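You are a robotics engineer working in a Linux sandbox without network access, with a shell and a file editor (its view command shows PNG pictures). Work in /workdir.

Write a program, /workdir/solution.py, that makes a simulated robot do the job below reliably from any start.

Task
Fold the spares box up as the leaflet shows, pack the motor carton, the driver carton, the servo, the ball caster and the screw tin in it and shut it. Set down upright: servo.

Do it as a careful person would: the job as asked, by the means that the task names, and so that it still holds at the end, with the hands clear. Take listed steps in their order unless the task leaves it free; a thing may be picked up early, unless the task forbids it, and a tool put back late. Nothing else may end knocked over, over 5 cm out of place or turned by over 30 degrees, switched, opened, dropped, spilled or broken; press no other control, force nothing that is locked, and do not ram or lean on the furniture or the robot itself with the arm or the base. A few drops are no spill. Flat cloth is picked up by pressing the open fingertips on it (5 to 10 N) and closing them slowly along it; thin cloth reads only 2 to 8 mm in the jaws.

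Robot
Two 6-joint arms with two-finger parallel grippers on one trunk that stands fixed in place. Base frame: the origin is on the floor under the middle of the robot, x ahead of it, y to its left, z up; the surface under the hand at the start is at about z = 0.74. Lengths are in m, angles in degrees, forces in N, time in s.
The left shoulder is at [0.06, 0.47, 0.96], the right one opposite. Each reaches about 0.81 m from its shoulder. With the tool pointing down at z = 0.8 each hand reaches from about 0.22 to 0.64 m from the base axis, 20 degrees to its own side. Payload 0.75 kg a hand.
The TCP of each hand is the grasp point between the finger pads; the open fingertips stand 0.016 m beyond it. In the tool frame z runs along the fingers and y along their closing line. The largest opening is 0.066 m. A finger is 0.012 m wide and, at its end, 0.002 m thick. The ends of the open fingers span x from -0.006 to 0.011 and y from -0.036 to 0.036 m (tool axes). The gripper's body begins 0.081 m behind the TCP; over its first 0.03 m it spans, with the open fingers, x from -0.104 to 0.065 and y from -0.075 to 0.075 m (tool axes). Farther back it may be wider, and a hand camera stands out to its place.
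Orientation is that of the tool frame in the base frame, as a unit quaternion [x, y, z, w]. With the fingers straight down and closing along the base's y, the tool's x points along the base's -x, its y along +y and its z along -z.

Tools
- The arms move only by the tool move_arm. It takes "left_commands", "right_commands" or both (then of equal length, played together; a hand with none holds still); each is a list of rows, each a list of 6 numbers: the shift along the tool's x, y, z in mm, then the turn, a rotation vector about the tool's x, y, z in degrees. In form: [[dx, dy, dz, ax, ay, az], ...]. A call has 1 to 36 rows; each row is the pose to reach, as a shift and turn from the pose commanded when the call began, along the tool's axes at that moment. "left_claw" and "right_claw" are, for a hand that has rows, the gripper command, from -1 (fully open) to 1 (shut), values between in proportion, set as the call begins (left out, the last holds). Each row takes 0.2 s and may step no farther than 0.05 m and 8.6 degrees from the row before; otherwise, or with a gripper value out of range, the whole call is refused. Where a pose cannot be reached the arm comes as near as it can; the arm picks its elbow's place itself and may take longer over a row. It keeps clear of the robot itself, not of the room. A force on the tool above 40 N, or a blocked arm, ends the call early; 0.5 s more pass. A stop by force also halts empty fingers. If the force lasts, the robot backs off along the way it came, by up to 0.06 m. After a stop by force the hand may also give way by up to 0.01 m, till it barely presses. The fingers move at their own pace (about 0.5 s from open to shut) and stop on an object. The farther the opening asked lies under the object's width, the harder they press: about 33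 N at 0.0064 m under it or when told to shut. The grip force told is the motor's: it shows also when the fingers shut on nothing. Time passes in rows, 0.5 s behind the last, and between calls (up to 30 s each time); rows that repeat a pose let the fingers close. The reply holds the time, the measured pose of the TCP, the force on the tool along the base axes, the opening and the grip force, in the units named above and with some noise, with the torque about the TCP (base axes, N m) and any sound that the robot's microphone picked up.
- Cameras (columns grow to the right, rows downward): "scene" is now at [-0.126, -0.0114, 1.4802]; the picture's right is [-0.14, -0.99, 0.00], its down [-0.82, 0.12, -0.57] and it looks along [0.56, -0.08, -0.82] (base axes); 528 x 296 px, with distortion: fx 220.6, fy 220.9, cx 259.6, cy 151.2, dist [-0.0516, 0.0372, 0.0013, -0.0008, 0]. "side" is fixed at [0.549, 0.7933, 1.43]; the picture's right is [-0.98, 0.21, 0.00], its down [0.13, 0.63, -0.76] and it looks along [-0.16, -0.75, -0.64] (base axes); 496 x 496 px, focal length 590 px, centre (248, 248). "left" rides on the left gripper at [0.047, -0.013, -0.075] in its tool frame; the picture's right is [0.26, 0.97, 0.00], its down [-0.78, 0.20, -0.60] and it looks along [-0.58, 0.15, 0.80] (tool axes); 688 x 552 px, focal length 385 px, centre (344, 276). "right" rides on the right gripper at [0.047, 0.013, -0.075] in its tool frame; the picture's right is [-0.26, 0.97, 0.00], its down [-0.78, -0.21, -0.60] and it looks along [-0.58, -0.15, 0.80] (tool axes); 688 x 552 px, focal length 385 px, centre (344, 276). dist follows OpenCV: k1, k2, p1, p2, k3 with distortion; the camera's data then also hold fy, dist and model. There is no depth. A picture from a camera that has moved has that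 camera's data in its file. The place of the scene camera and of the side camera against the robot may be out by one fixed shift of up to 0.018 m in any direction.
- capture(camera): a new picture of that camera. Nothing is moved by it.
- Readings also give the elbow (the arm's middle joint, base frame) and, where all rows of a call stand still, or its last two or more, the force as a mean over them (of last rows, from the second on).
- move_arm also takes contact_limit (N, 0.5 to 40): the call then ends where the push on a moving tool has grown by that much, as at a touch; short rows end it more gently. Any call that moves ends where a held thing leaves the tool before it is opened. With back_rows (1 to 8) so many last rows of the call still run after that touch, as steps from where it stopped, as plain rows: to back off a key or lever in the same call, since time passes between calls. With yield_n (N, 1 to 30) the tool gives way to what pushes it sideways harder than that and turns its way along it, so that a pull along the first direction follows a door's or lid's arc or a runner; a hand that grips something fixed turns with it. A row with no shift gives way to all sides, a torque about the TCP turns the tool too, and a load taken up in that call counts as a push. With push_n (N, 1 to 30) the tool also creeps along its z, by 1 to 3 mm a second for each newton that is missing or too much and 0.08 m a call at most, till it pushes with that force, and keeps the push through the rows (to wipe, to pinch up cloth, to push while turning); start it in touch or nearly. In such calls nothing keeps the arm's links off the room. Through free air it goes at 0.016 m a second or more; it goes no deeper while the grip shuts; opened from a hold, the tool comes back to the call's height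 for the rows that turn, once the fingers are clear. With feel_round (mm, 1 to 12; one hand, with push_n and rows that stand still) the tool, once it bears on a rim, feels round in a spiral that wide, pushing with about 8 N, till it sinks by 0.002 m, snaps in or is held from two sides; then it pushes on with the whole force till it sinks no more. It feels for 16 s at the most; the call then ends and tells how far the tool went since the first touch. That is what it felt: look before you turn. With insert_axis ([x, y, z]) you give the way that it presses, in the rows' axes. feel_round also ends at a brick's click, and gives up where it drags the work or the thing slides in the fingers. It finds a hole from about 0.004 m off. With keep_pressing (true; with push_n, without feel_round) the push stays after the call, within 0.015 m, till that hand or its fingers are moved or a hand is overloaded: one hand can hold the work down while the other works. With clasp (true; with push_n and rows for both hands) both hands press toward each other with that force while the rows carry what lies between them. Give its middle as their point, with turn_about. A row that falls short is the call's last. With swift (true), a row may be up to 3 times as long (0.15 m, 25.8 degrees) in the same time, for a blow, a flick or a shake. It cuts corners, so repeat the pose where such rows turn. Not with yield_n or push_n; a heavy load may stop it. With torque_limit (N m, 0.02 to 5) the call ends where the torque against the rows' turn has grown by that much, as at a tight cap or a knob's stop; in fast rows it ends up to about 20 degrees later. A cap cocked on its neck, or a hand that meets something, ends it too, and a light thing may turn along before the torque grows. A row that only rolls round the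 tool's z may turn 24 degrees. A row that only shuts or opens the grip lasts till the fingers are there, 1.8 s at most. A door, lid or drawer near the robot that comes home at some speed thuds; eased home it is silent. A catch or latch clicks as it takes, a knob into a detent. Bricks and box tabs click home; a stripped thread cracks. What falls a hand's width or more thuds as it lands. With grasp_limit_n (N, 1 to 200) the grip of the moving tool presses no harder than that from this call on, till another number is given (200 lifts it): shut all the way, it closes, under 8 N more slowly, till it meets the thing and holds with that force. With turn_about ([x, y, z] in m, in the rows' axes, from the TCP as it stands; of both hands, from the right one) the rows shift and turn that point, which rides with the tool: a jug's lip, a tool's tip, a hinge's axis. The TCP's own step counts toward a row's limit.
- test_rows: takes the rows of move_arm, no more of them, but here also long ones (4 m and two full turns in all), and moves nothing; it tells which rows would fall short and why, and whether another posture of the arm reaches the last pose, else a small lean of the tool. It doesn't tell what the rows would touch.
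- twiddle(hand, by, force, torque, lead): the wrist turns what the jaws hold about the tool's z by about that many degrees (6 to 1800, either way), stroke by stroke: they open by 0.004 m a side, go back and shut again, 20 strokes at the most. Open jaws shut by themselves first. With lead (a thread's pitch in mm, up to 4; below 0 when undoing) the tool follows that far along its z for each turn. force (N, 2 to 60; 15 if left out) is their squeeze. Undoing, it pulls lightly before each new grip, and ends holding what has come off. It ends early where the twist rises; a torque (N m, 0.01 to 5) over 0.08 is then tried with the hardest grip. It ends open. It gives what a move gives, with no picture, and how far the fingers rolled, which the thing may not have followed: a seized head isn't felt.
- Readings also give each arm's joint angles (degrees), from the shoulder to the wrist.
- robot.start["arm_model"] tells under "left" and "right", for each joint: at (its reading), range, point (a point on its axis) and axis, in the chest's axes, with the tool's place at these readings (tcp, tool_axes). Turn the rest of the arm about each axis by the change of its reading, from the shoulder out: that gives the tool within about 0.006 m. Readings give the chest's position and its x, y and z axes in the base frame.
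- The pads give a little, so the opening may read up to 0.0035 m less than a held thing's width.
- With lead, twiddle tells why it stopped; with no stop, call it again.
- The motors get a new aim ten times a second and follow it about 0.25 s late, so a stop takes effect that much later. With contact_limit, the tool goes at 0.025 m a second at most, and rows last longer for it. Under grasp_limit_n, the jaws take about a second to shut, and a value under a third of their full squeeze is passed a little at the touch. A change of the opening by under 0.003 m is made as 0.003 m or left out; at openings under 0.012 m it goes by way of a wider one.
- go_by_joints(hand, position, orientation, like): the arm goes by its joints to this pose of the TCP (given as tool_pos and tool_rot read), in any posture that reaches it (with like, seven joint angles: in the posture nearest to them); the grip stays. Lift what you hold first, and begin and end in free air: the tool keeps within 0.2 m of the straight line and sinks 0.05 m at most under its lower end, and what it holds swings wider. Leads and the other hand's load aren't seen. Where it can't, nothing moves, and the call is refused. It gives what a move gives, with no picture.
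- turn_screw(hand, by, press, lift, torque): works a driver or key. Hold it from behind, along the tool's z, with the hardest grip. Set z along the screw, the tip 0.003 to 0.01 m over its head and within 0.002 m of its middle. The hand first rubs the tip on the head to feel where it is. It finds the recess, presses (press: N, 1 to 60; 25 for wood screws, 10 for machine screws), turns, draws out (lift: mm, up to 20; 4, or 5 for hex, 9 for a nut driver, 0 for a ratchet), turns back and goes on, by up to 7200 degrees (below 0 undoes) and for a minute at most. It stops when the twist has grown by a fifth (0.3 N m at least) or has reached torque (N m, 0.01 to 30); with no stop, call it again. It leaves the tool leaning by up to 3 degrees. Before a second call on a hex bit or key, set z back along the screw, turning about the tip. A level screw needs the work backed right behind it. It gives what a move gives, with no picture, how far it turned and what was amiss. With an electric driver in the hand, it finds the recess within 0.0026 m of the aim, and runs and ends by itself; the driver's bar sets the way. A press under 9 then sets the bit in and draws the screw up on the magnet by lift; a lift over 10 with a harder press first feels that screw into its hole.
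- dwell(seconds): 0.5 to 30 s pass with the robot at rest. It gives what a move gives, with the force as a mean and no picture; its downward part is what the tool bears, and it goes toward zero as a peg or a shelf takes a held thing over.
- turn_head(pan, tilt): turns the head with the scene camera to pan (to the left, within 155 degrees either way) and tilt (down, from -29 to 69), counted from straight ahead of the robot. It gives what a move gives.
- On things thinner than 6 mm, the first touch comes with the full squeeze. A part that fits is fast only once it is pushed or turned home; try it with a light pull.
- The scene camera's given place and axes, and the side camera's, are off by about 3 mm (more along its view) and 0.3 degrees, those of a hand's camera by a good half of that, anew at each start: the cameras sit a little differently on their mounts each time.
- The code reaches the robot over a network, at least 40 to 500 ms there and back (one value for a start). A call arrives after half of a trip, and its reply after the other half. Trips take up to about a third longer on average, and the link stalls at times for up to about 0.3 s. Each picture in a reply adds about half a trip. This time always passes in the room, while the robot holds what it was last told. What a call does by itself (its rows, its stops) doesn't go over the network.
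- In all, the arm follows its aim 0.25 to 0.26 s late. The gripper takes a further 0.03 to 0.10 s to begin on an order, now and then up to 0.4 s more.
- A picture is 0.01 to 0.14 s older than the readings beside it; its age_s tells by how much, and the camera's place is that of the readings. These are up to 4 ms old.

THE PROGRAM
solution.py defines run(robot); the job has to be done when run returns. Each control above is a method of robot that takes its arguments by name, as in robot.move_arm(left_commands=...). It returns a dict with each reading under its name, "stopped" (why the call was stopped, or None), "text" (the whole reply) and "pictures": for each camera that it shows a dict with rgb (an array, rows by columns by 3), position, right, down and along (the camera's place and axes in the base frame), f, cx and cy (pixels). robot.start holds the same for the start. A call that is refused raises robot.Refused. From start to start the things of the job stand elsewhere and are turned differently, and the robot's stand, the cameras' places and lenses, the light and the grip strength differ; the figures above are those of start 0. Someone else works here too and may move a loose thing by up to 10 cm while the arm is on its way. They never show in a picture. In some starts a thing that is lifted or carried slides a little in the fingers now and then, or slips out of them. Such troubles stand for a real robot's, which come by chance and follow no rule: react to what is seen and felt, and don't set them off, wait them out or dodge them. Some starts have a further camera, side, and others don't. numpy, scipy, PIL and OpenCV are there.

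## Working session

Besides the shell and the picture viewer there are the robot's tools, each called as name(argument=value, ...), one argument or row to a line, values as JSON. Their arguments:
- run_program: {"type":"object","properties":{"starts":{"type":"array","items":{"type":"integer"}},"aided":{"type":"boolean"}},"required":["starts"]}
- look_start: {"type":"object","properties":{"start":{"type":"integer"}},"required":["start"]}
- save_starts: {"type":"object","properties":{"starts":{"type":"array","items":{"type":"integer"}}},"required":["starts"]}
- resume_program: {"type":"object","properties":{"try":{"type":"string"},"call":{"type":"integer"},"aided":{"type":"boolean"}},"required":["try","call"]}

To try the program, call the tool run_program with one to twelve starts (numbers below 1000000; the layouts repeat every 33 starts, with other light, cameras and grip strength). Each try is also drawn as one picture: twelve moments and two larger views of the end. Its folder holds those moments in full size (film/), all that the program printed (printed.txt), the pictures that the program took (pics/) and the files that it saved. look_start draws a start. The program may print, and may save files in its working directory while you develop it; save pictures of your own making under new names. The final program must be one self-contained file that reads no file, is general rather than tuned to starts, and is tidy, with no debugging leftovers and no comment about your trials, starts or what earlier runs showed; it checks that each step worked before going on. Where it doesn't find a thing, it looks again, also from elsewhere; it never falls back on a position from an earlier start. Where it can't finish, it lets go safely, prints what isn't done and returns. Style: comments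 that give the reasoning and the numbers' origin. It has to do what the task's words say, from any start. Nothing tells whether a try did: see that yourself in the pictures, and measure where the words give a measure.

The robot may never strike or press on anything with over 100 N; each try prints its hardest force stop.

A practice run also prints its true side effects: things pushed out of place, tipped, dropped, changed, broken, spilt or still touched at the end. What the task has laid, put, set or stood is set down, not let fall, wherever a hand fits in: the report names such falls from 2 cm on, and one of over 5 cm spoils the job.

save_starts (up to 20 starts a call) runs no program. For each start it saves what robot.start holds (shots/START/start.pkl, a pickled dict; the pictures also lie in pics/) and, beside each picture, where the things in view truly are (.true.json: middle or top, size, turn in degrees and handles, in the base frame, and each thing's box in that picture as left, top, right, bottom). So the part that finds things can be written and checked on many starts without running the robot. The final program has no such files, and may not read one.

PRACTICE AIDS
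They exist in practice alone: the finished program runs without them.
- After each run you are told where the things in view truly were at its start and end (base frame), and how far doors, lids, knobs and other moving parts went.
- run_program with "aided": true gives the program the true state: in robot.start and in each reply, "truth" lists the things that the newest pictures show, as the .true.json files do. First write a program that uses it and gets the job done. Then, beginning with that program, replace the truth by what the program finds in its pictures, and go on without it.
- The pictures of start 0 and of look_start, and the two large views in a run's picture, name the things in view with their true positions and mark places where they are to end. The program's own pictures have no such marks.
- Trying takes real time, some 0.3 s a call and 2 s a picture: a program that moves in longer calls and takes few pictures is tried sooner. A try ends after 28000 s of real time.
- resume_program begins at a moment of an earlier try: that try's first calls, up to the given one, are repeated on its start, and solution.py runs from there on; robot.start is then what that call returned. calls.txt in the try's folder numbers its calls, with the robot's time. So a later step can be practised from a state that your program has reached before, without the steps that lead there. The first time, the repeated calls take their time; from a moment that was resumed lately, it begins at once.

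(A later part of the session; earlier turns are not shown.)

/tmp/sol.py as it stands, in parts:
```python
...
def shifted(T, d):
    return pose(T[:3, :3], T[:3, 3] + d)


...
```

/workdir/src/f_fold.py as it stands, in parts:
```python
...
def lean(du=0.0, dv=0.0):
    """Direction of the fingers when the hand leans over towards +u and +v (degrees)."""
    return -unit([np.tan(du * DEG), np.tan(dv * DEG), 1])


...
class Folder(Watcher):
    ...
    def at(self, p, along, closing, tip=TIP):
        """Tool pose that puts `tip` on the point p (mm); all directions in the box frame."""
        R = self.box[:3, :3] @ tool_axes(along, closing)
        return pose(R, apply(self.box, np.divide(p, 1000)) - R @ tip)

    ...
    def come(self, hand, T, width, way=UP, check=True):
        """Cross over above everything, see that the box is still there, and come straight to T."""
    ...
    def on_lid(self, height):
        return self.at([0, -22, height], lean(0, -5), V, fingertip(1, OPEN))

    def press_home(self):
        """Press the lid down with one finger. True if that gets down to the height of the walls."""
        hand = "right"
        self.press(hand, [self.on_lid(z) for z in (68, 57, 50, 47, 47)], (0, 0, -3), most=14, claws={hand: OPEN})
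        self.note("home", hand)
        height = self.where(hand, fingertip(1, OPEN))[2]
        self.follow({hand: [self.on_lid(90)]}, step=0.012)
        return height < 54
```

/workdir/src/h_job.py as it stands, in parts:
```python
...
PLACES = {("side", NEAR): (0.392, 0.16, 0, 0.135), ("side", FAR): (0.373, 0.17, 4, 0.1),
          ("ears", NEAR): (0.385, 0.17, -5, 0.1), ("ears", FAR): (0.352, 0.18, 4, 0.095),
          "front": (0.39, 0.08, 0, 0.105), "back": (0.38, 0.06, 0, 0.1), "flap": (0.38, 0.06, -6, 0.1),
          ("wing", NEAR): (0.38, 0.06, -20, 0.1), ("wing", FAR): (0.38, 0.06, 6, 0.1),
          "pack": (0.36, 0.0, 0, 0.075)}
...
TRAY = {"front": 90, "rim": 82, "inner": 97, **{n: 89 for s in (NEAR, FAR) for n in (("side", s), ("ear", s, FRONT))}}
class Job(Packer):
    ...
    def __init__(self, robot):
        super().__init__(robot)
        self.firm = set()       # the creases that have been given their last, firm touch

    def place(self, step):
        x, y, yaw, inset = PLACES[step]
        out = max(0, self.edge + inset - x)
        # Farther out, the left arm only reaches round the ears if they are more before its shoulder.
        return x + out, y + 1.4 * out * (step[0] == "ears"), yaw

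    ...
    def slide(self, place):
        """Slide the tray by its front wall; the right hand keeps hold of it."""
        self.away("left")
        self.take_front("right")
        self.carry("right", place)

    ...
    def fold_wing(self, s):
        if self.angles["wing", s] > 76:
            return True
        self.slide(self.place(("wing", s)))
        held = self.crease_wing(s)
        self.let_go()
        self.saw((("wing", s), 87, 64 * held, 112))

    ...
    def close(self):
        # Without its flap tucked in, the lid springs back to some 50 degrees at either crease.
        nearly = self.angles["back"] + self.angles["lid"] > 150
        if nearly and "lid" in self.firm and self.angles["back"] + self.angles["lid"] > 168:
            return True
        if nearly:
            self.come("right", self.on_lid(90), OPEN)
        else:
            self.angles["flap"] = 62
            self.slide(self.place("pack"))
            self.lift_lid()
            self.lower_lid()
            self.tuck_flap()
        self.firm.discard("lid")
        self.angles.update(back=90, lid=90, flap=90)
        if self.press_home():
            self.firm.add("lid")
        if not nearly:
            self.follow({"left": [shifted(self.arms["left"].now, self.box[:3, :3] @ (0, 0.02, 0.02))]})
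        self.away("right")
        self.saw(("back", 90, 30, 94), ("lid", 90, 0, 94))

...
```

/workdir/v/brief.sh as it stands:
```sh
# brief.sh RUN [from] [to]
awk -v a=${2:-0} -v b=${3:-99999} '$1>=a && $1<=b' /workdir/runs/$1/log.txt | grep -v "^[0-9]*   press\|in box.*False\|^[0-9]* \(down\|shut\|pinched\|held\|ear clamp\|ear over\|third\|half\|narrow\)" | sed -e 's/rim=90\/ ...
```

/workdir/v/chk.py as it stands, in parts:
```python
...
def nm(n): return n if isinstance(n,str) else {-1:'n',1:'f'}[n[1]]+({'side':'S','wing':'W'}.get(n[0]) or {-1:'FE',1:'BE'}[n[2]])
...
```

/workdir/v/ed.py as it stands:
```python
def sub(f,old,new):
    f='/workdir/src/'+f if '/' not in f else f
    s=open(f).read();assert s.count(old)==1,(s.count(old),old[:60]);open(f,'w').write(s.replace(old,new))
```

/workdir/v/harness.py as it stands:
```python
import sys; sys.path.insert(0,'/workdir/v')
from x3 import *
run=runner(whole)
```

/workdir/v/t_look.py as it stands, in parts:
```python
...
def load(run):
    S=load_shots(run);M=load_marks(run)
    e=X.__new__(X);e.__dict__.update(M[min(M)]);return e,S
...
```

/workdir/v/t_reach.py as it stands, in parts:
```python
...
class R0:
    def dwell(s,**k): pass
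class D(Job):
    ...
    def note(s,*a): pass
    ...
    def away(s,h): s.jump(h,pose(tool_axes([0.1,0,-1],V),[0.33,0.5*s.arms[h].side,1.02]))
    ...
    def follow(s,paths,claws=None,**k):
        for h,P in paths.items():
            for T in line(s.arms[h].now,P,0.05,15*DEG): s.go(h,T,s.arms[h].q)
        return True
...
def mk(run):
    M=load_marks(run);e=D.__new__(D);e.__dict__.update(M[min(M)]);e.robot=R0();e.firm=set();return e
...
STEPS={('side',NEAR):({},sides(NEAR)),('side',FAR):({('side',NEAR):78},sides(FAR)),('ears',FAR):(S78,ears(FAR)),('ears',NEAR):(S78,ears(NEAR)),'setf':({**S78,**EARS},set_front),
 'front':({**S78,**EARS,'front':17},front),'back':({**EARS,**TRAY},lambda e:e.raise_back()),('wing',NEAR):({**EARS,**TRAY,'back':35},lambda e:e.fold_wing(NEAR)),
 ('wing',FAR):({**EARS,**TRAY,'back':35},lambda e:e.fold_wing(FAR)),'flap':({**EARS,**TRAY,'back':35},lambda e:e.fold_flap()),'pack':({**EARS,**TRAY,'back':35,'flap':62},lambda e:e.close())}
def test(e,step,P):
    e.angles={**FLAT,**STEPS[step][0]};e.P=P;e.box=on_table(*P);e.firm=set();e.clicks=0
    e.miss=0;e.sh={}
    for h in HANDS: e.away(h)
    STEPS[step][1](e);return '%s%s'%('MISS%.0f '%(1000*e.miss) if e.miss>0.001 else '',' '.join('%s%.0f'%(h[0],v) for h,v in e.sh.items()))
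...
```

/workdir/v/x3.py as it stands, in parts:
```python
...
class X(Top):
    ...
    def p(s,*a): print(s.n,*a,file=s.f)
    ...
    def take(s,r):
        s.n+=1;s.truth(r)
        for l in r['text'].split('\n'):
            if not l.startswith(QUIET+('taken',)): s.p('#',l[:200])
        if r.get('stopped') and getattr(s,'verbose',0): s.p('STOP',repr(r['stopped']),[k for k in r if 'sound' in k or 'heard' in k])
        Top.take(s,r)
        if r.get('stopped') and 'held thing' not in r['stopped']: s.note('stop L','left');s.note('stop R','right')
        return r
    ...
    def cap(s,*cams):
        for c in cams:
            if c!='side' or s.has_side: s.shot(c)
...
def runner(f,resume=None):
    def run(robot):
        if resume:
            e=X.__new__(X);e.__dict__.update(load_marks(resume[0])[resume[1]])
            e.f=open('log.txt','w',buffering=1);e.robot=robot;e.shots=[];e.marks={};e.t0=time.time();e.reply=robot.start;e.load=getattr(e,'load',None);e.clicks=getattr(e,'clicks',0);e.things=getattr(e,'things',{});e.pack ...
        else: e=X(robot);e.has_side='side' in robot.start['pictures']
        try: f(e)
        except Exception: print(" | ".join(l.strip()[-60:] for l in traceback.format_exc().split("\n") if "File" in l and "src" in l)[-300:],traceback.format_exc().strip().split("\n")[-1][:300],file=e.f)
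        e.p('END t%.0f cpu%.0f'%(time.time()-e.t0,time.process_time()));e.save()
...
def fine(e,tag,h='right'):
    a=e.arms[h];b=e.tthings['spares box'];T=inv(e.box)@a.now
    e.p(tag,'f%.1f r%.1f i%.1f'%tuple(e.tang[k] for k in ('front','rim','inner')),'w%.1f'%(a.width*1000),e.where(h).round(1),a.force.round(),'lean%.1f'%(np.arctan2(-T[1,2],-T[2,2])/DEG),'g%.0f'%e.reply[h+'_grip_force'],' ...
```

```bash
cd /workdir; grep -h "look.*[nf]W=" runs/06[23]_*/log.txt | grep -o " [nf]W=[0-9/]*" | sort | uniq -c | sort -k2 | awk '{printf "%s:%s ",$2,$1}'; echo; sh v/brief.sh 063_start132 560 930 | grep -v "inspect\|find\|before\|got\|over (\|put" | cut -c1-140; grep "wing over\|wing clamp" runs/06[23]_*/log.txt | grep -o "start[0-9]*\|wing over.*" | grep "wing over" | grep -o "w[0-9.]* \|[nf]W=[0-9]*" | tr '\n' ' '
```

```text
fW=0/:1 fW=1/:1 fW=100/87:11 fW=100/88:1 fW=87/70:1 fW=87/71:4 fW=87/72:4 fW=87/73:2 fW=87/75:3 fW=87/77:4 fW=87/85:2 fW=87/86:2 fW=87/87:9 fW=87/88:2 fW=98/87:6 fW=98/88:1 fW=99/86:4 fW=99/87:1 nW=87/85:3 nW=87/86:10 nW=87/87:7 
563 things screw[-64,-257,10] ball [71,-277,11] motor[255,-183,15] drive[248,-250,9] servo[13,-247,15]
564 look err(-0.4 -1.1 -0.7) front=54/54 rim=55/51 inner=48/60 nS=78/83 nFE=80/83 nBE=80/85 fS=78/83 fFE=80/83 (0.392 0.081 -3)
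568 look err(1.4 -1.8 -0.5) front=55/54 rim=56/51 inner=52/60 nS=78/83 nFE=80/83 nBE=80/85 fS=78/83 fFE=80/83 (0.394 0.080 -3)
592 squeezed (0.391 0.080 0) tip[-20, -72, 2] F[15, 23, -2] w8.3 front=90 inner=110 fS=88 rim=70
597 slid (0.389 0.077 -1) tip[-21, -74, 21] F[-9, -10, 15] w8.6 inner=108 rim=72
602 # heard: click, click
602 slid (0.390 0.078 -1) tip[-21, -73, 14] F[1, 6, 11] w9.4 inner=100 rim=80
611 look err(0.7 -2.6 -0.3) front=90/89 rim=82/80 inner=97/99 nBE=80/85 (0.391 0.077 -1)
611 MARK 4 roll the front wall over and lock it t1023
623 tipped (0.380 0.141 -1 t82) tip[2, 91, 153] F[0, 0, 1] w9.1 back=82 fBE=89 fFE=90
630 look err(0.1 -3.6 -0.8) rim=82/78 inner=97/101 back=33/36 lid=4/2 (0.378 0.058 -0)
630 MARK 5 crease the back wall t1072
644 wing clamp (0.379 0.060 -20) tip[-115, 201, 91] F[-3, -1, 0] w1.8 back=36 inner=103 nW=0 lid=2 fBE=84 rim=78
656 look err(10.5 0.4 -0.5) rim=82/77 inner=97/102 back=33/37 lid=4/-0 flap=0/-4 nW=87/86 (0.392 0.058 -20)
656 MARK 6 crease the lid's near wing t1139
670 wing clamp (0.369 0.059 6) tip[114, 196, 97] F[2, -1, 0] w2.3 back=37 nW=86 flap=-4 lid=-0 fW=6
682 look err(-0.2 -3.8 -0.3) rim=82/77 inner=97/102 back=33/31 lid=4/2 flap=0/-4 fW=87/77 (0.373 0.056 5)
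682 MARK 7 crease the lid's far wing t1204
694 flap clamp (0.380 0.059 -6) tip[0, 243, 127] F[-1, 1, -1] w2.1 back=31 flap=9 fW=77
706 look err(0.3 -1.7 -0.9) rim=82/77 inner=97/102 back=32/35 fW=87/77 (0.381 0.058 -6)
706 MARK 8 crease the lid's flap t1270
723 look err(-0.4 -2.7 -1.0) rim=82/77 inner=97/102 back=32/35 fW=87/77 (0.361 -0.002 -0)
748 bare 70 (0.359 -0.001 0) 
751 in box screw tin 0.63 True [ 1. -1.] (0.359 -0.001 0) 
771 bare 71 (0.359 -0.001 0) 
774 in box screw tin 0.65 True [0. 0.] (0.359 -0.001 0) 
774 in box ball caster 0.47 True [-4.  2.] (0.359 -0.001 0) 
796 bare 71 (0.359 -0.001 0) 
799 in box screw tin 0.63 True [ 1. -1.] (0.359 -0.001 0) 
799 in box ball caster 0.49 True [-5.  4.] (0.359 -0.001 0) 
820 bare 70 (0.359 -0.001 0) 
823 in box screw tin 0.62 True [0. 0.] (0.359 -0.001 0) 
823 in box ball caster 0.43 True [-3.  1.] (0.359 -0.001 0) 
823 in box motor carton 0.83 True [ 0. -5.] (0.359 -0.001 0) 
842 bare 69 (0.359 -0.001 0) 
845 in box screw tin 0.54 True [0. 0.] (0.359 -0.001 0) 
845 in box ball caster 0.38 True [-3.  2.] (0.359 -0.001 0) 
845 in box motor carton 0.82 True [ 0. -5.] (0.359 -0.001 0) 
845 in box driver carton 0.81 True [ 4. -1.] (0.359 -0.001 0) 
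864 bare 73 (0.359 0.000 0) 
867 in box screw tin 0.53 True [ 1. -1.] (0.359 0.000 0) 
867 in box ball caster 0.34 True [ 0. -2.] (0.359 0.000 0) 
867 in box motor carton 0.80 True [ 0. -5.] (0.359 0.000 0) 
867 in box driver carton 0.84 True [ 4. -2.] (0.359 0.000 0) 
867 in box servo 0.64 True [-1. -1.] (0.359 0.000 0) 
872 look err(-0.4 -3.3 -0.9) rim=82/77 inner=97/102 back=32/35 fW=87/77 (0.361 -0.002 -0)
872 MARK 9 pack the five things t1509
885 up (0.360 -0.001 0) tip[0, 64, 126] F[-2, 4, -2] w0.0 inner=103 lid=11
892 stop (0.360 0.000 0) tip[0, -81, 24] F[-1, -1, -1] w60.3 inner=102 lid=12
896 # stopped in row 1 (left hand): the force on the tool passed its limit at 40 N (the readings are from after the stop); the commanded pos
896 stop L (0.368 -0.007 -1) tip[11, 61, 64] F[4, 0, 1] w59.5 nBE=107 lid=42 fBE=107
896 stop R (0.368 -0.007 -1) tip[8, -88, 24] F[0, -4, 2] w60.3 
896 UPSET stopped in row 1 (left hand): the force on the tool passed its limit at 40 N (the readings are from after the stop); the commanded
902 things screw[-46,34,13] ball [8,40,14] motor[54,4,18] drive[-45,-19,12] servo[7,-21,18]
903 look err(-0.7 -4.4 -0.9) rim=82/78 inner=97/101 back=51/91 lid=9/29 fW=87/75 (0.370 -0.007 -1)
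907 look err(-0.9 -4.3 -0.7) rim=82/78 inner=97/101 back=52/45 lid=10/20 fW=87/75 (0.370 -0.007 -1)
918 up (0.359 -0.001 -1) tip[-1, 61, 127] F[2, -2, -2] w0.0 nBE=85 back=45 nFE=90 inner=102 lid=29 fBE=85 fW=75
925 stop (0.359 0.000 0) tip[1, -82, 24] F[-6, -4, 0] w60.3 inner=101
929 # stopped in row 1 (left hand): the force on the tool passed its limit at 40 N (the readings are from after the stop); the commanded pos
929 stop L (0.367 -0.007 -1) tip[9, 61, 63] F[2, 1, 3] w59.3 nBE=109 fBE=109
929 stop R (0.367 -0.007 -1) tip[8, -88, 24] F[-2, -4, 2] w60.3 
929 UPSET stopped in row 1 (left hand): the force on the tool passed its limit at 40 N (the readings are from after the stop); the commanded
w2.7  nW=143 w2.2  fW=145 w3.0  nW=141 w0.0  fW= w2.1  fW=146 w2.5  nW=145 w2.5  fW=144 w2.2  nW=146 w2.0  fW=147 w2.3  nW=146 w2.3  fW=145 w2.6  nW=144 w2.2  fW=146 w2.3  nW=145 w1.9  fW=144 w3.0  nW=142 w3.0  fW=143 w2.0  nW=146 w2.4  fW=144 w2.9  nW=142 w2.0  fW=145 w2.6  nW=144 w3.4  fW=127 w2.5  nW=144 w2.1  fW=144 w2.5  nW=144 w2.2  fW=143 w2.2  nW=145 w2.0  fW=146 w2.9  nW=143 w2.2  fW=145 w2.2  nW=144 w2.0  fW=147 w2.5  nW=144 w2.2  fW=146 w2.2  nW=144 w2.2  fW=142 w2.3  nW=143 w0.0  fW= w2.3  fW=144 w2.5  nW=144 w2.0  fW=146 
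```

```bash
cd /workdir; python - <<'E'
import json
t=json.load(open('shots/0/pics/000_scene.true.json')) if __import__('os').path.exists('shots/0/pics/000_scene.true.json') else None
import glob
if t is None: t=json.load(open(glob.glob('shots/0/**/*scene*.true.json',recursive=True)[0]))
for x in (t if isinstance(t,list) else t.get('things',t)):
    if 'box' in x['name']: print(json.dumps(x)[:330])
E
grep -h "^[0-9]* {" runs/06[23]_*/log.txt | cut -c1-260; grep -h "home" runs/063_*/log.txt | cut -c1-170; ls runs/063_start140; grep MARK runs/063_start140/log.txt | tail -3; ls runs | tail -5
```

```text
{"name": "spares box", "centre": [0.387, 0.093, 0.741], "size": [0.183, 0.153, 0.003], "yaw": -21.0, "tilt": 0, "foot_top_z": [0.74, 0.743], "box": [189, 131, 240, 175]}
{"name": "spares box inside", "top": [0.388, 0.095, 0.743], "size": [0.156, 0.116], "yaw": -21.0}
{"name": "spares box inner wall", "centre": [0.334, -0.048, 0.741], "handles": [[0.329, -0.061, 0.741]], "moves": "turns", "axis": [-0.94, 0.35, 0.0], "pivot": [0.342, -0.027, 0.741], "now": 0.0, "shut_open": [90.0, 0.0], "box": [240, 140, 261, 178]}
{"name": "spares box wall top", "centre": [0.343, -0.024, 0.741], "moves": "turns", "axis": [-0.94, 0.35, 0.0], "pivot": [0.344, -0.021, 0.741], "now": -0.0, "shut_open": [90.0, 0.0], "box": [239, 139, 251, 176]}
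{"name": "spares box right front ear", "centre": [0.458, -0.042, 0.741], "handles": [[0.446, -0.062, 0.741]], "moves": "turns", "axis": [-0.94, 0.35, 0.0], "pivot": [0.469, -0.016, 0.741], "now": -0.0, "shut_open": [90.0, 0.0], "box": [239, 129, 255, 139]}
{"name": "spares box front wall", "centre": [0.352, 0.0, 0.741], "moves": "turns", "axis": [-0.94, 0.35, 0.0], "pivot": [0.36, 0.021, 0.741], "now": -0.0, "shut_open": [90.0, 0.0], "box": [227, 137, 250, 177]}
796 {'nS': 89, 'front': 90, 'nFE': 90, 'back': 87, 'flap': 86, 'lid': 94, 'fBE': 90, 'fW': 88, 'nBE': 90, 'nW': 88, 'fS': 89, 'rim': 80, 'inner': 99, 'fFE': 90}
834 {'nS': 89, 'front': 90, 'back': 88, 'nBE': 90, 'nFE': 90, 'rim': 80, 'nW': 88, 'lid': 94, 'fBE': 90, 'flap': 86, 'fW': 88, 'inner': 99, 'fS': 89, 'fFE': 90}
789 {'nS': 89, 'nBE': 90, 'nFE': 90, 'back': 87, 'front': 89, 'rim': 80, 'inner': 99, 'nW': 88, 'flap': 87, 'lid': 93, 'fBE': 90, 'fW': 88, 'fS': 89, 'fFE': 90}
826 {'nS': 89, 'nFE': 90, 'nBE': 90, 'front': 89, 'rim': 81, 'back': 87, 'inner': 98, 'nW': 88, 'flap': 87, 'lid': 93, 'fBE': 90, 'fW': 88, 'fS': 89, 'fFE': 90}
846 {'nS': 89, 'nBE': 90, 'nFE': 90, 'flap': 86, 'back': 87, 'lid': 93, 'nW': 88, 'fW': 88, 'fBE': 90, 'fS': 89, 'front': 89, 'rim': 81, 'inner': 98, 'fFE': 90}
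923 {'nS': 89, 'nBE': 90, 'nFE': 90, 'lid': 93, 'flap': 87, 'nW': 88, 'fW': 88, 'back': 87, 'fBE': 90, 'fS': 89, 'front': 90, 'rim': 79, 'inner': 100, 'fFE': 90}
790 {'back': 87, 'nBE': 90, 'nW': 88, 'lid': 93, 'nS': 89, 'inner': 99, 'rim': 80, 'fW': 88, 'fBE': 90, 'flap': 86, 'fS': 89, 'nFE': 90, 'front': 90, 'fFE': 90}
886 {'back': 87, 'front': 89, 'fS': 89, 'nS': 89, 'inner': 97, 'flap': 86, 'lid': 93, 'fW': 88, 'nW': 88, 'fBE': 90, 'nBE': 90, 'nFE': 90, 'rim': 82, 'fFE': 90}
815 {'nS': 89, 'nFE': 90, 'front': 90, 'rim': 77, 'nBE': 90, 'inner': 102, 'back': 87, 'flap': 86, 'lid': 93, 'nW': 88, 'fW': 88, 'fBE': 90, 'fS': 89, 'fFE': 90}
783 {'nS': 89, 'nBE': 90, 'back': 87, 'nFE': 90, 'nW': 88, 'front': 89, 'lid': 93, 'rim': 80, 'fS': 89, 'inner': 99, 'fBE': 90, 'fW': 88, 'flap': 87, 'fFE': 90}
775 {'nS': 89, 'back': 88, 'nBE': 90, 'front': 89, 'nFE': 90, 'lid': 92, 'fS': 89, 'rim': 81, 'nW': 87, 'flap': 88, 'fW': 87, 'inner': 98, 'fBE': 90, 'fFE': 90}
876 {'nS': 89, 'nBE': 90, 'nFE': 90, 'back': 87, 'front': 90, 'rim': 78, 'flap': 87, 'nW': 88, 'inner': 101, 'lid': 93, 'fBE': 90, 'fW': 88, 'fS': 89, 'fFE': 90}
832 {'nS': 89, 'nBE': 90, 'nFE': 90, 'back': 87, 'front': 89, 'rim': 81, 'nW': 88, 'flap': 86, 'lid': 93, 'fBE': 90, 'fW': 88, 'fS': 89, 'inner': 98, 'fFE': 90}
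814 {'nS': 89, 'nFE': 90, 'front': 90, 'flap': 87, 'lid': 93, 'fW': 88, 'nW': 88, 'back': 88, 'nBE': 90, 'fBE': 90, 'fS': 89, 'rim': 78, 'inner': 101, 'fFE': 90}
1183 {'back': 87, 'nS': 89, 'nBE': 90, 'front': 90, 'lid': 93, 'fS': 89, 'fBE': 90, 'flap': 87, 'nW': 88, 'fW': 88, 'nFE': 90, 'rim': 79, 'inner': 100, 'fFE': 90}
834 {'nS': 89, 'nFE': 90, 'nBE': 90, 'flap': 86, 'nW': 88, 'lid': 93, 'back': 87, 'fBE': 90, 'fW': 88, 'fS': 89, 'front': 90, 'rim': 78, 'inner': 100, 'fFE': 90}
825 {'nS': 89, 'nFE': 90, 'nBE': 90, 'front': 89, 'back': 87, 'rim': 82, 'inner': 97, 'nW': 88, 'flap': 86, 'lid': 93, 'fBE': 90, 'fW': 88, 'fS': 89, 'fFE': 90}
831 {'inner': 99, 'rim': 80, 'front': 89, 'fFE': 90, 'nFE': 90, 'flap': 86, 'nW': 88, 'lid': 93, 'nBE': 90, 'back': 87, 'nS': 89, 'fBE': 90, 'fW': 88, 'fS': 89}
771 home (0.361 0.001 0) tip[-1, -55, 44] F[11, 15, -4] w66.0 
763 home (0.359 -0.002 -1) tip[0, -55, 45] F[-2, -2, 4] w65.7 
863 home (0.363 -0.002 0) tip[1, -56, 45] F[11, 15, -4] w66.0 
819 home (0.361 -0.001 0) tip[0, -55, 43] F[-10, -14, 4] w65.5 
801 home (0.362 0.001 0) tip[-3, -58, 44] F[11, 14, -7] w66.0 
1171 home (0.357 0.000 -2) tip[0, -55, 44] F[4, 6, 2] w65.5 
821 home (0.357 0.000 0) tip[-2, -54, 44] F[12, 14, -4] w65.9 
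812 home (0.357 -0.002 -1) tip[1, -55, 43] F[0, -1, 0] w65.9 
818 home (0.365 -0.003 0) tip[-2, -54, 43] F[9, 9, -4] w66.0 
calls.txt
film
film.png
log.txt
marks.pk
pics
printed.txt
shots.pk
solution.py
605 MARK 8 crease the lid's flap t1075
778 MARK 9 pack the five things t1335
829 MARK 10 shut the lid t1437
063_start186
064_start134
065_start134
066_start134
067_start134
```

```bash
cd /workdir
cat > solution.py <<'E'
import sys; sys.path.insert(0,'/workdir/v')
from x3 import *
def job(e):
    h='right'
    def on(z,v=-69): return e.at([0,v,z],lean(0,-5),-U)
    e.come(h,on(60),OPEN,check=False)
    e.cap('side');fine(e,'start')
    for F in (10,14,18,22,26):
        e.follow({h:[on(49)]},step=0.004)
        e.follow({h:[on(48)]},step=0.004,push={h:-UP*F},hold=4)
        e.cap('side');fine(e,'press %d'%F)
        e.follow({h:[on(60)]})
        e.take(e.robot.dwell(seconds=3))
        e.cap('side');fine(e,'after')
    e.away(h);e.take(e.robot.dwell(seconds=30));e.cap('side','scene');fine(e,'end');e.p({nm(k):round(v) for k,v in e.tang.items()})
run=runner(job,resume=('063_start140',829))
E
```

```text
(no output)
```

resume_program(
  try="063_start140",
  call=829,
  aided=true,
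)

```text
start 140: the program ran to its end; ended at 1718 s after 38 calls; force stops 0; side effects: none; picture: runs/068_start140/film.png
truly, at the start (base frame, m): spares box middle [0.459, 0.132, 0.741], turned -3.0 degrees; motor carton middle [0.62, -0.093, 0.755], turned -68.0 degrees; spares box inside top [0.459, 0.134, 0.743], turned -3.0 degrees; driver carton middle [0.505, -0.132, 0.749], turned -92.0 degrees; servo middle [0.292, -0.09, 0.755], turned -82.0 degrees; ball caster middle [0.434, -0.139, 0.751], turned -166.0 degrees; screw tin middle [0.272, 0.035, 0.75], turned 59.0 degrees; red lead middle [0.455, -0.232, 0.743]; red plug middle [0.331, -0.23, 0.746], turned -90.0 degrees; orange lead middle [0.455, -0.277, 0.743]; orange plug middle [0.331, -0.275, 0.746], turned -90.0 degrees; spares box left side middle [0.345, 0.138, 0.741], turned to 0.0 degrees (shut 90.0, open 0.0); yellow lead middle [0.455, -0.322, 0.743]; yellow plug middle [0.331, -0.32, 0.746], turned -90.0 degrees; spares box left front ear middle [0.34, 0.036, 0.741], turned to -0.0 degrees (shut 90.0, open 0.0); spares box left back ear middle [0.35, 0.237, 0.741], turned to 0.0 degrees (shut 90.0, open 0.0)
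truly, at the end (base frame, m): spares box middle [0.352, -0.011, 0.741], turned -1.0 degrees; spares box inside top [0.352, -0.01, 0.743], turned -1.0 degrees; driver carton middle [0.306, -0.032, 0.752], turned -91.0 degrees; ball caster middle [0.359, 0.029, 0.754], turned -172.0 degrees; spares box back wall middle [0.353, 0.066, 0.764], turned to 87.2 degrees (shut 90.0, open 0.0); green plug middle [0.331, -0.365, 0.746], turned -90.0 degrees; spares box left back ear middle [0.287, 0.063, 0.764], turned to 89.4 degrees (shut 90.0, open 0.0); spares box right back ear middle [0.42, 0.061, 0.764], turned to 89.4 degrees (shut 90.0, open 0.0); yellow plug middle [0.331, -0.32, 0.746], turned -90.0 degrees; green lead middle [0.455, -0.367, 0.743]; spares box lid middle [0.352, -0.004, 0.785], turned to 93.8 degrees (shut 90.0, open 0.0); yellow lead middle [0.455, -0.322, 0.743]; orange plug middle [0.331, -0.275, 0.746], turned -90.0 degrees; spares box left lid wing middle [0.265, -0.005, 0.768], turned to 87.6 degrees (shut 90.0, open 0.0); spares box right lid wing middle [0.44, -0.008, 0.768], turned to 87.6 degrees (shut 90.0, open 0.0); spares box left side middle [0.261, -0.01, 0.764], turned to 89.5 degrees (shut 90.0, open 0.0)
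truly, parts that move: spares box left side turns from 90 (shut) to 0 (open) degrees: 0 at the start, -0.1 to 130.4 on the way, 89.5 at the end; spares box left front ear turns from 90 (shut) to 0 (open) degrees: -0 at the start, -1.4 to 140.8 on the way, 89.6 at the end; spares box left back ear turns from 90 (shut) to 0 (open) degrees: 0 at the start, 0 to 142.2 on the way, 89.4 at the end; spares box lid flap turns from 90 (shut) to 0 (open) degrees: 0 at the start, -14.7 to 106.2 on the way, 85 at the end; spares box left lid wing turns from 90 (shut) to 0 (open) degrees: 0 at the start, -0.3 to 144.4 on the way, 87.6 at the end; spares box lid turns from 90 (shut) to 0 (open) degrees: 0 at the start, -0.4 to 93.8 on the way, 93.8 at the end; spares box back wall turns from 90 (shut) to 0 (open) degrees: -0 at the start, -1.8 to 90.6 on the way, 87.2 at the end; spares box right back ear turns from 90 (shut) to 0 (open) degrees: 0 at the start, 0 to 142 on the way, 89.4 at the end
```

```bash
cd /workdir; cat runs/068_start140/log.txt
```

```text
832 start f89.5 r78.4 i100.5 w65.9 [ -2.3 -68.   60.1] [-7. -7. -2.] lean-5.2 g0 (0.357 0.000 0 t0)
835 press 10 f90.1 r84.9 i95.7 w65.9 [  0.1 -67.6  47.6] [ 3.  4. 20.] lean-5.0 g0 (0.357 0.001 0 t0)
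838 after f89.4 r85.1 i95.4 w65.9 [ -0.1 -68.   55.3] [ 3.  3. -1.] lean-4.9 g0 (0.357 0.001 0 t0)
841 press 14 f90.0 r86.1 i94.5 w65.9 [  1.  -67.6  47.2] [10. 10. 24.] lean-5.3 g0 (0.357 0.001 0 t0)
844 after f89.4 r86.1 i94.4 w65.9 [  1.6 -69.1  58. ] [-3. -4. -2.] lean-4.7 g0 (0.356 0.000 0 t0)
847 press 18 f89.4 r89.9 i90.7 w65.9 [  0.6 -67.7  47.4] [11. 15. 24.] lean-5.3 g0 (0.356 0.000 0 t0)
850 after f89.4 r90.1 i90.4 w65.9 [ -2.2 -69.   58. ] [ 0. -0. -2.] lean-4.9 g0 (0.354 -0.004 0 t0)
853 press 22 f89.5 r92.5 i88.1 w65.9 [  0.1 -68.6  46.6] [10. 14. 30.] lean-5.2 g0 (0.354 -0.004 0 t0)
856 after f89.4 r92.9 i87.6 w65.9 [ -1.4 -68.5  56.2] [ 3.  3. -1.] lean-4.7 g0 (0.353 -0.007 0 t0)
859 press 26 f89.4 r93.5 i87.0 w65.9 [ -0.4 -71.1  44.6] [ 4.  8. 24.] lean-4.2 g0 (0.353 -0.007 0 t1)
862 after f89.4 r93.0 i86.8 w65.9 [ -1.5 -70.3  57.1] [ 0. -0. -2.] lean-4.8 g0 (0.352 -0.011 -1 t0)
867 end f89.4 r93.0 i86.8 w65.9 [ -29.5 -495.8  262.5] [ 6. -1. -0.] lean-0.3 g0 (0.352 -0.011 -1 t0)
867 {'nS': 90, 'nFE': 90, 'nBE': 89, 'flap': 85, 'nW': 88, 'lid': 94, 'back': 87, 'fBE': 89, 'fW': 88, 'fS': 90, 'front': 89, 'rim': 93, 'inner': 87, 'fFE': 90}
867 END t50 cpu1
```

```bash
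cd /workdir/v; cat > e.py <<'E'
from ed import sub
sub('f_fold.py','''        self.follow({hand: [self.on_lid(90)]}, step=0.012)
        return height < 54
''','''        self.follow({hand: [self.on_lid(90)]}, step=0.012)
        return height < 54

    def seat_rim(self):
        """Gripping shears the front wall by the play of its tabs; a press on its top levels it."""
        hand, T = "right", self.at([0, -71, 48], lean(0, -5), -U)
        self.come(hand, shifted(T, UP * 0.012), OPEN, check=False)
        self.follow({hand: [shifted(T, UP * 0.001)]}, step=0.004)
        self.follow({hand: [T]}, push={hand: -UP * 15}, hold=4)
        self.note("seated", hand)
''')
sub('h_job.py','''        else:
            self.angles["flap"] = 62
            self.slide(self.place("pack"))
''','''        else:
            # A lid that did not go down before has most likely caught on a side wall with a wing.
            for s in (NEAR, FAR) * self.lid_tried:
                self.angles["wing", s] = 75
                self.fold_wing(s)
            self.angles["flap"], self.lid_tried = 62, True
            self.slide(self.place("pack"))
''')
sub('h_job.py','''        if self.press_home():
            self.firm.add("lid")
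        if not nearly:
            self.follow({"left": [shifted(self.arms["left"].now, self.box[:3, :3] @ (0, 0.02, 0.02))]})
''','''        home = self.press_home()
        if not nearly:
            self.follow({"left": [shifted(self.arms["left"].now, self.box[:3, :3] @ (0, 0.02, 0.02))]})
            self.away("left")
        if home:
            self.seat_rim()
            self.firm.add("lid")
''')
sub('h_job.py','''        self.firm = set()       # the creases that have been given their last, firm touch
''','''        self.firm = set()       # the creases that have been given their last, firm touch
        self.lid_tried = False
''')
sub('../v/x3.py',"e.firm=getattr(e,'firm',set())","e.firm=getattr(e,'firm',set());e.lid_tried=getattr(e,'lid_tried',False)") if 0 else None
E
python e.py; sed -i "s/e.firm=getattr(e,'firm',set())/e.firm=getattr(e,'firm',set());e.lid_tried=getattr(e,'lid_tried',False)/" x3.py; sed -i "s/e.firm=set();e.clicks=0/e.firm=set();e.clicks=0;e.lid_tried=False/" t_reach.py
cat > t_r2.py <<'E'
from t_reach import *
e=mk('063_start132');print(e.edge)
for b,l in ((59,2),(46,21),(40,15),(55,30),(60,45)):
  for s in (NEAR,FAR):
    STEPS['x']=({**EARS,**TRAY,'back':b,'lid':l,'flap':62,('wing',s):75},lambda e:e.fold_wing(s))
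    print(b,l,s,test(e,'x',PLACES['wing',s][:3]))
print(test(e,'pack',PLACES['pack'][:3]))
E
python t_r2.py; cp harness.py ../solution.py
```

```text
0.24600000000000016
59 2 -1 l44 r18
59 2 1 l40 r14
46 21 -1 l43 r18
46 21 1 l37 r14
40 15 -1 l43 r18
40 15 1 l44 r14
55 30 -1 l38 r18
55 30 1 MISS20 l0 r14
60 45 -1 MISS44 l24 r18
60 45 1 MISS89 l0 r14
l26 r26
```

run_program(
  starts=[141,142,143,144,145,146,147,148,149,150,197,154],
  aided=true,
)

```text
start 141: the program ran to its end; ended at 1549 s after 904 calls; force stops 0; side effects: none; picture: runs/069_start141/film.png
truly, at the start (base frame, m): spares box middle [0.405, 0.204, 0.741], turned -1.0 degrees; motor carton middle [0.575, -0.116, 0.755], turned -162.0 degrees; spares box inside top [0.405, 0.205, 0.743], turned -1.0 degrees; driver carton middle [0.545, -0.037, 0.749], turned 162.0 degrees; servo middle [0.459, -0.108, 0.755], turned -75.0 degrees; ball caster middle [0.407, -0.014, 0.751], turned -108.0 degrees; screw tin middle [0.311, -0.057, 0.75], turned -21.0 degrees; red plug middle [0.331, -0.18, 0.746], turned -90.0 degrees; orange plug middle [0.331, -0.225, 0.746], turned -90.0 degrees; red lead middle [0.455, -0.182, 0.743]; yellow plug middle [0.331, -0.27, 0.746], turned -90.0 degrees; orange lead middle [0.455, -0.227, 0.743]; yellow lead middle [0.455, -0.272, 0.743]; green plug middle [0.331, -0.315, 0.746], turned -90.0 degrees; green lead middle [0.455, -0.317, 0.743]; spares box left front ear middle [0.29, 0.103, 0.741], turned to -0.0 degrees (shut 90.0, open 0.0)
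truly, at the end (base frame, m): green plug middle [0.331, -0.315, 0.746], turned -90.0 degrees; green lead middle [0.455, -0.317, 0.743]; yellow plug middle [0.331, -0.27, 0.746], turned -90.0 degrees; yellow lead middle [0.455, -0.272, 0.743]; orange plug middle [0.331, -0.225, 0.746], turned -90.0 degrees; orange lead middle [0.455, -0.227, 0.743]; green plug middle [0.579, -0.315, 0.746], turned -90.0 degrees; red plug middle [0.331, -0.18, 0.746], turned -90.0 degrees; yellow plug middle [0.579, -0.27, 0.746], turned -90.0 degrees; red lead middle [0.455, -0.182, 0.743]; wiring chart middle [0.739, -0.525, 0.873], turned -90.0 degrees; leaflet middle [0.683, 0.298, 0.873], turned -89.0 degrees
truly, parts that move: spares box left front ear turns from 90 (shut) to 0 (open) degrees: -0 at the start, -1.4 to 140.7 on the way, 89.6 at the end; spares box lid flap turns from 90 (shut) to 0 (open) degrees: 0 at the start, -15 to 104.9 on the way, 84.8 at the end; spares box left lid wing turns from 90 (shut) to 0 (open) degrees: 0 at the start, 0 to 143.7 on the way, 87.5 at the end; spares box lid turns from 90 (shut) to 0 (open) degrees: 0 at the start, -2.9 to 93.2 on the way, 93.2 at the end; spares box left back ear turns from 90 (shut) to 0 (open) degrees: 0 at the start, 0 to 142.1 on the way, 89.7 at the end; spares box right lid wing turns from 90 (shut) to 0 (open) degrees: 0 at the start, 0 to 146 on the way, 87.5 at the end; spares box back wall turns from 90 (shut) to 0 (open) degrees: -0 at the start, -3.4 to 90.6 on the way, 87.4 at the end; spares box left side turns from 90 (shut) to 0 (open) degrees: 0 at the start, -0.1 to 130.9 on the way, 89.2 at the end
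beginning the step anew: stopped in row 7 (right hand): the held thing left the tool; the commanded pose is now the measured one

start 142: the program ran to its end; ended at 1526 s after 824 calls; force stops 0; side effects: none; picture: runs/069_start142/film.png
truly, at the start (base frame, m): spares box middle [0.433, 0.094, 0.741], turned 27.0 degrees; motor carton middle [0.648, -0.135, 0.755], turned 149.0 degrees; spares box inside top [0.432, 0.096, 0.743], turned 27.0 degrees; driver carton middle [0.527, -0.158, 0.749], turned -75.0 degrees; servo middle [0.306, -0.222, 0.755], turned 152.0 degrees; ball caster middle [0.284, -0.069, 0.751], turned 30.0 degrees; screw tin middle [0.372, -0.152, 0.75], turned 139.0 degrees; red lead middle [0.455, -0.282, 0.743]; orange lead middle [0.455, -0.327, 0.743]; yellow lead middle [0.455, -0.372, 0.743]; red plug middle [0.331, -0.28, 0.746], turned -90.0 degrees; orange plug middle [0.331, -0.325, 0.746], turned -90.0 degrees; green lead middle [0.455, -0.417, 0.743]; yellow plug middle [0.331, -0.37, 0.746], turned -90.0 degrees; red plug middle [0.579, -0.28, 0.746], turned -90.0 degrees; orange plug middle [0.579, -0.325, 0.746], turned -90.0 degrees
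truly, at the end (base frame, m): green plug middle [0.331, -0.415, 0.746], turned -90.0 degrees; yellow plug middle [0.331, -0.37, 0.746], turned -90.0 degrees; green lead middle [0.455, -0.417, 0.743]; orange plug middle [0.331, -0.325, 0.746], turned -90.0 degrees; yellow lead middle [0.455, -0.372, 0.743]; red plug middle [0.331, -0.28, 0.746], turned -90.0 degrees; orange lead middle [0.455, -0.327, 0.743]; red lead middle [0.455, -0.282, 0.743]; green plug middle [0.579, -0.415, 0.746], turned -90.0 degrees; yellow plug middle [0.579, -0.37, 0.746], turned -90.0 degrees; orange t-shirt middle [0.533, 0.74, 0.77], its own corners (two of the hem, then the upper outer ends) [[0.456, 0.76, 0.742], [0.522, 0.711, 0.745], [0.521, 0.654, 0.741], [0.478, 0.829, 0.741]], the middle of its top edge [0.632, 0.715, 0.749], 18% lying open; orange plug middle [0.579, -0.325, 0.746], turned -90.0 degrees; red plug middle [0.579, -0.28, 0.746], turned -90.0 degrees
truly, parts that move: spares box lid flap turns from 90 (shut) to 0 (open) degrees: 0 at the start, -14.8 to 108.8 on the way, 84.8 at the end; spares box right lid wing turns from 90 (shut) to 0 (open) degrees: 0 at the start, 0 to 142.6 on the way, 87.5 at the end; spares box lid turns from 90 (shut) to 0 (open) degrees: -0 at the start, -0.6 to 93.3 on the way, 93.3 at the end; spares box back wall turns from 90 (shut) to 0 (open) degrees: -0 at the start, -3.1 to 90.6 on the way, 87.2 at the end; spares box right back ear turns from 90 (shut) to 0 (open) degrees: 0 at the start, 0 to 142.1 on the way, 89.4 at the end; spares box left lid wing turns from 90 (shut) to 0 (open) degrees: 0 at the start, -0.1 to 143.6 on the way, 87.5 at the end; spares box left back ear turns from 90 (shut) to 0 (open) degrees: 0 at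 the start, 0 to 141.7 on the way, 89.4 at the end; spares box right side turns from 90 (shut) to 0 (open) degrees: 0 at the start, 0 to 130.6 on the way, 89.2 at the end
beginning the step anew: the motor carton has been moved

start 143: the program ran to its end; ended at 1915 s after 910 calls; force stops 0; side effects: none; picture: runs/069_start143/film.png
truly, at the start (base frame, m): spares box middle [0.389, 0.206, 0.741], turned 28.0 degrees; motor carton middle [0.49, -0.101, 0.755], turned 126.0 degrees; spares box inside top [0.388, 0.208, 0.743], turned 28.0 degrees; driver carton middle [0.593, -0.084, 0.749], turned -155.0 degrees; servo middle [0.436, -0.015, 0.755], turned -152.0 degrees; ball caster middle [0.356, -0.051, 0.751], turned 69.0 degrees; screw tin middle [0.28, 0.033, 0.75], turned -33.0 degrees; red plug middle [0.331, -0.18, 0.746], turned -90.0 degrees; spares box left front ear middle [0.335, 0.063, 0.741], turned to -0.0 degrees (shut 90.0, open 0.0); spares box back wall middle [0.343, 0.294, 0.741], turned to -0.0 degrees (shut 90.0, open 0.0); orange plug middle [0.331, -0.225, 0.746], turned -90.0 degrees; red lead middle [0.455, -0.182, 0.743]; spares box left back ear middle [0.242, 0.241, 0.741], turned to 0.0 degrees (shut 90.0, open 0.0); spares box left side middle [0.288, 0.153, 0.741], turned to 0.0 degrees (shut 90.0, open 0.0); spares box inner wall middle [0.459, 0.073, 0.741], turned to -0.0 degrees (shut 90.0, open 0.0); orange lead middle [0.455, -0.227, 0.743]
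truly, at the end (base frame, m): green plug middle [0.331, -0.315, 0.746], turned -90.0 degrees; green lead middle [0.455, -0.317, 0.743]; yellow plug middle [0.331, -0.27, 0.746], turned -90.0 degrees; yellow lead middle [0.455, -0.272, 0.743]; orange plug middle [0.331, -0.224, 0.746], turned -90.0 degrees; orange lead middle [0.455, -0.226, 0.743]; green plug middle [0.579, -0.315, 0.746], turned -90.0 degrees; red plug middle [0.331, -0.18, 0.746], turned -90.0 degrees; yellow plug middle [0.579, -0.27, 0.746], turned -90.0 degrees; red lead middle [0.455, -0.182, 0.743]; wiring chart middle [0.739, -0.525, 0.873], turned -90.0 degrees
truly, parts that move: spares box left front ear turns from 90 (shut) to 0 (open) degrees: -0 at the start, -1.3 to 140.8 on the way, 89.6 at the end; spares box back wall turns from 90 (shut) to 0 (open) degrees: -0 at the start, -1.4 to 90.6 on the way, 87.3 at the end; spares box left back ear turns from 90 (shut) to 0 (open) degrees: 0 at the start, 0 to 142.7 on the way, 89.6 at the end; spares box left side turns from 90 (shut) to 0 (open) degrees: 0 at the start, -0.1 to 130.8 on the way, 89.3 at the end; spares box inner wall turns from 90 (shut) to 0 (open) degrees: -0 at the start, -0 to 110.2 on the way, 95.4 at the end; spares box lid flap turns from 90 (shut) to 0 (open) degrees: 0 at the start, -15.2 to 107.9 on the way, 84 at the end; spares box right lid wing turns from 90 (shut) to 0 (open) degrees: 0 at the start, 0 to 146.3 on the way, 87.6 at the end; spares box lid turns from 90 (shut) to 0 (open) degrees: -0 at the start, -4.5 to 94 on the way, 94 at the end
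beginning the step anew: stopped in row 5 (right hand): the held thing left the tool; the commanded pose is now the measured one

start 144: the program ran to its end; ended at 1549 s after 924 calls; force stops 0; side effects: none; picture: runs/069_start144/film.png
truly, at the start (base frame, m): spares box middle [0.467, 0.108, 0.741], turned 6.0 degrees; motor carton middle [0.348, -0.147, 0.755], turned 162.0 degrees; spares box inside top [0.466, 0.109, 0.743], turned 6.0 degrees; driver carton middle [0.514, -0.132, 0.749], turned -87.0 degrees; servo middle [0.589, -0.137, 0.755], turned -144.0 degrees; ball caster middle [0.312, -0.221, 0.751], turned -63.0 degrees; screw tin middle [0.308, -0.058, 0.75], turned 129.0 degrees; spares box left side middle [0.353, 0.096, 0.741], turned to 0.0 degrees (shut 90.0, open 0.0); spares box left back ear middle [0.343, 0.194, 0.741], turned to 0.0 degrees (shut 90.0, open 0.0); red plug middle [0.331, -0.28, 0.746], turned -90.0 degrees; orange plug middle [0.331, -0.325, 0.746], turned -90.0 degrees; spares box left front ear middle [0.364, -0.006, 0.741], turned to -0.0 degrees (shut 90.0, open 0.0); yellow plug middle [0.331, -0.37, 0.746], turned -90.0 degrees; spares box back wall middle [0.456, 0.206, 0.741], turned to -0.0 degrees (shut 90.0, open 0.0); red lead middle [0.455, -0.282, 0.743]; orange lead middle [0.455, -0.327, 0.743]
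truly, at the end (base frame, m): green plug middle [0.331, -0.415, 0.746], turned -90.0 degrees; yellow plug middle [0.331, -0.37, 0.746], turned -90.0 degrees; green lead middle [0.455, -0.417, 0.743]; orange plug middle [0.331, -0.325, 0.746], turned -90.0 degrees; yellow lead middle [0.455, -0.372, 0.743]; orange lead middle [0.455, -0.327, 0.743]; red plug middle [0.331, -0.28, 0.746], turned -90.0 degrees; red lead middle [0.455, -0.282, 0.743]; green plug middle [0.579, -0.415, 0.746], turned -90.0 degrees; yellow plug middle [0.579, -0.37, 0.746], turned -90.0 degrees; orange t-shirt middle [0.533, 0.74, 0.77], its own corners (two of the hem, then the upper outer ends) [[0.455, 0.761, 0.742], [0.522, 0.711, 0.745], [0.521, 0.654, 0.741], [0.478, 0.829, 0.741]], the middle of its top edge [0.632, 0.715, 0.749], 18% lying open; orange plug middle [0.579, -0.325, 0.746], turned -90.0 degrees; red plug middle [0.579, -0.28, 0.746], turned -90.0 degrees
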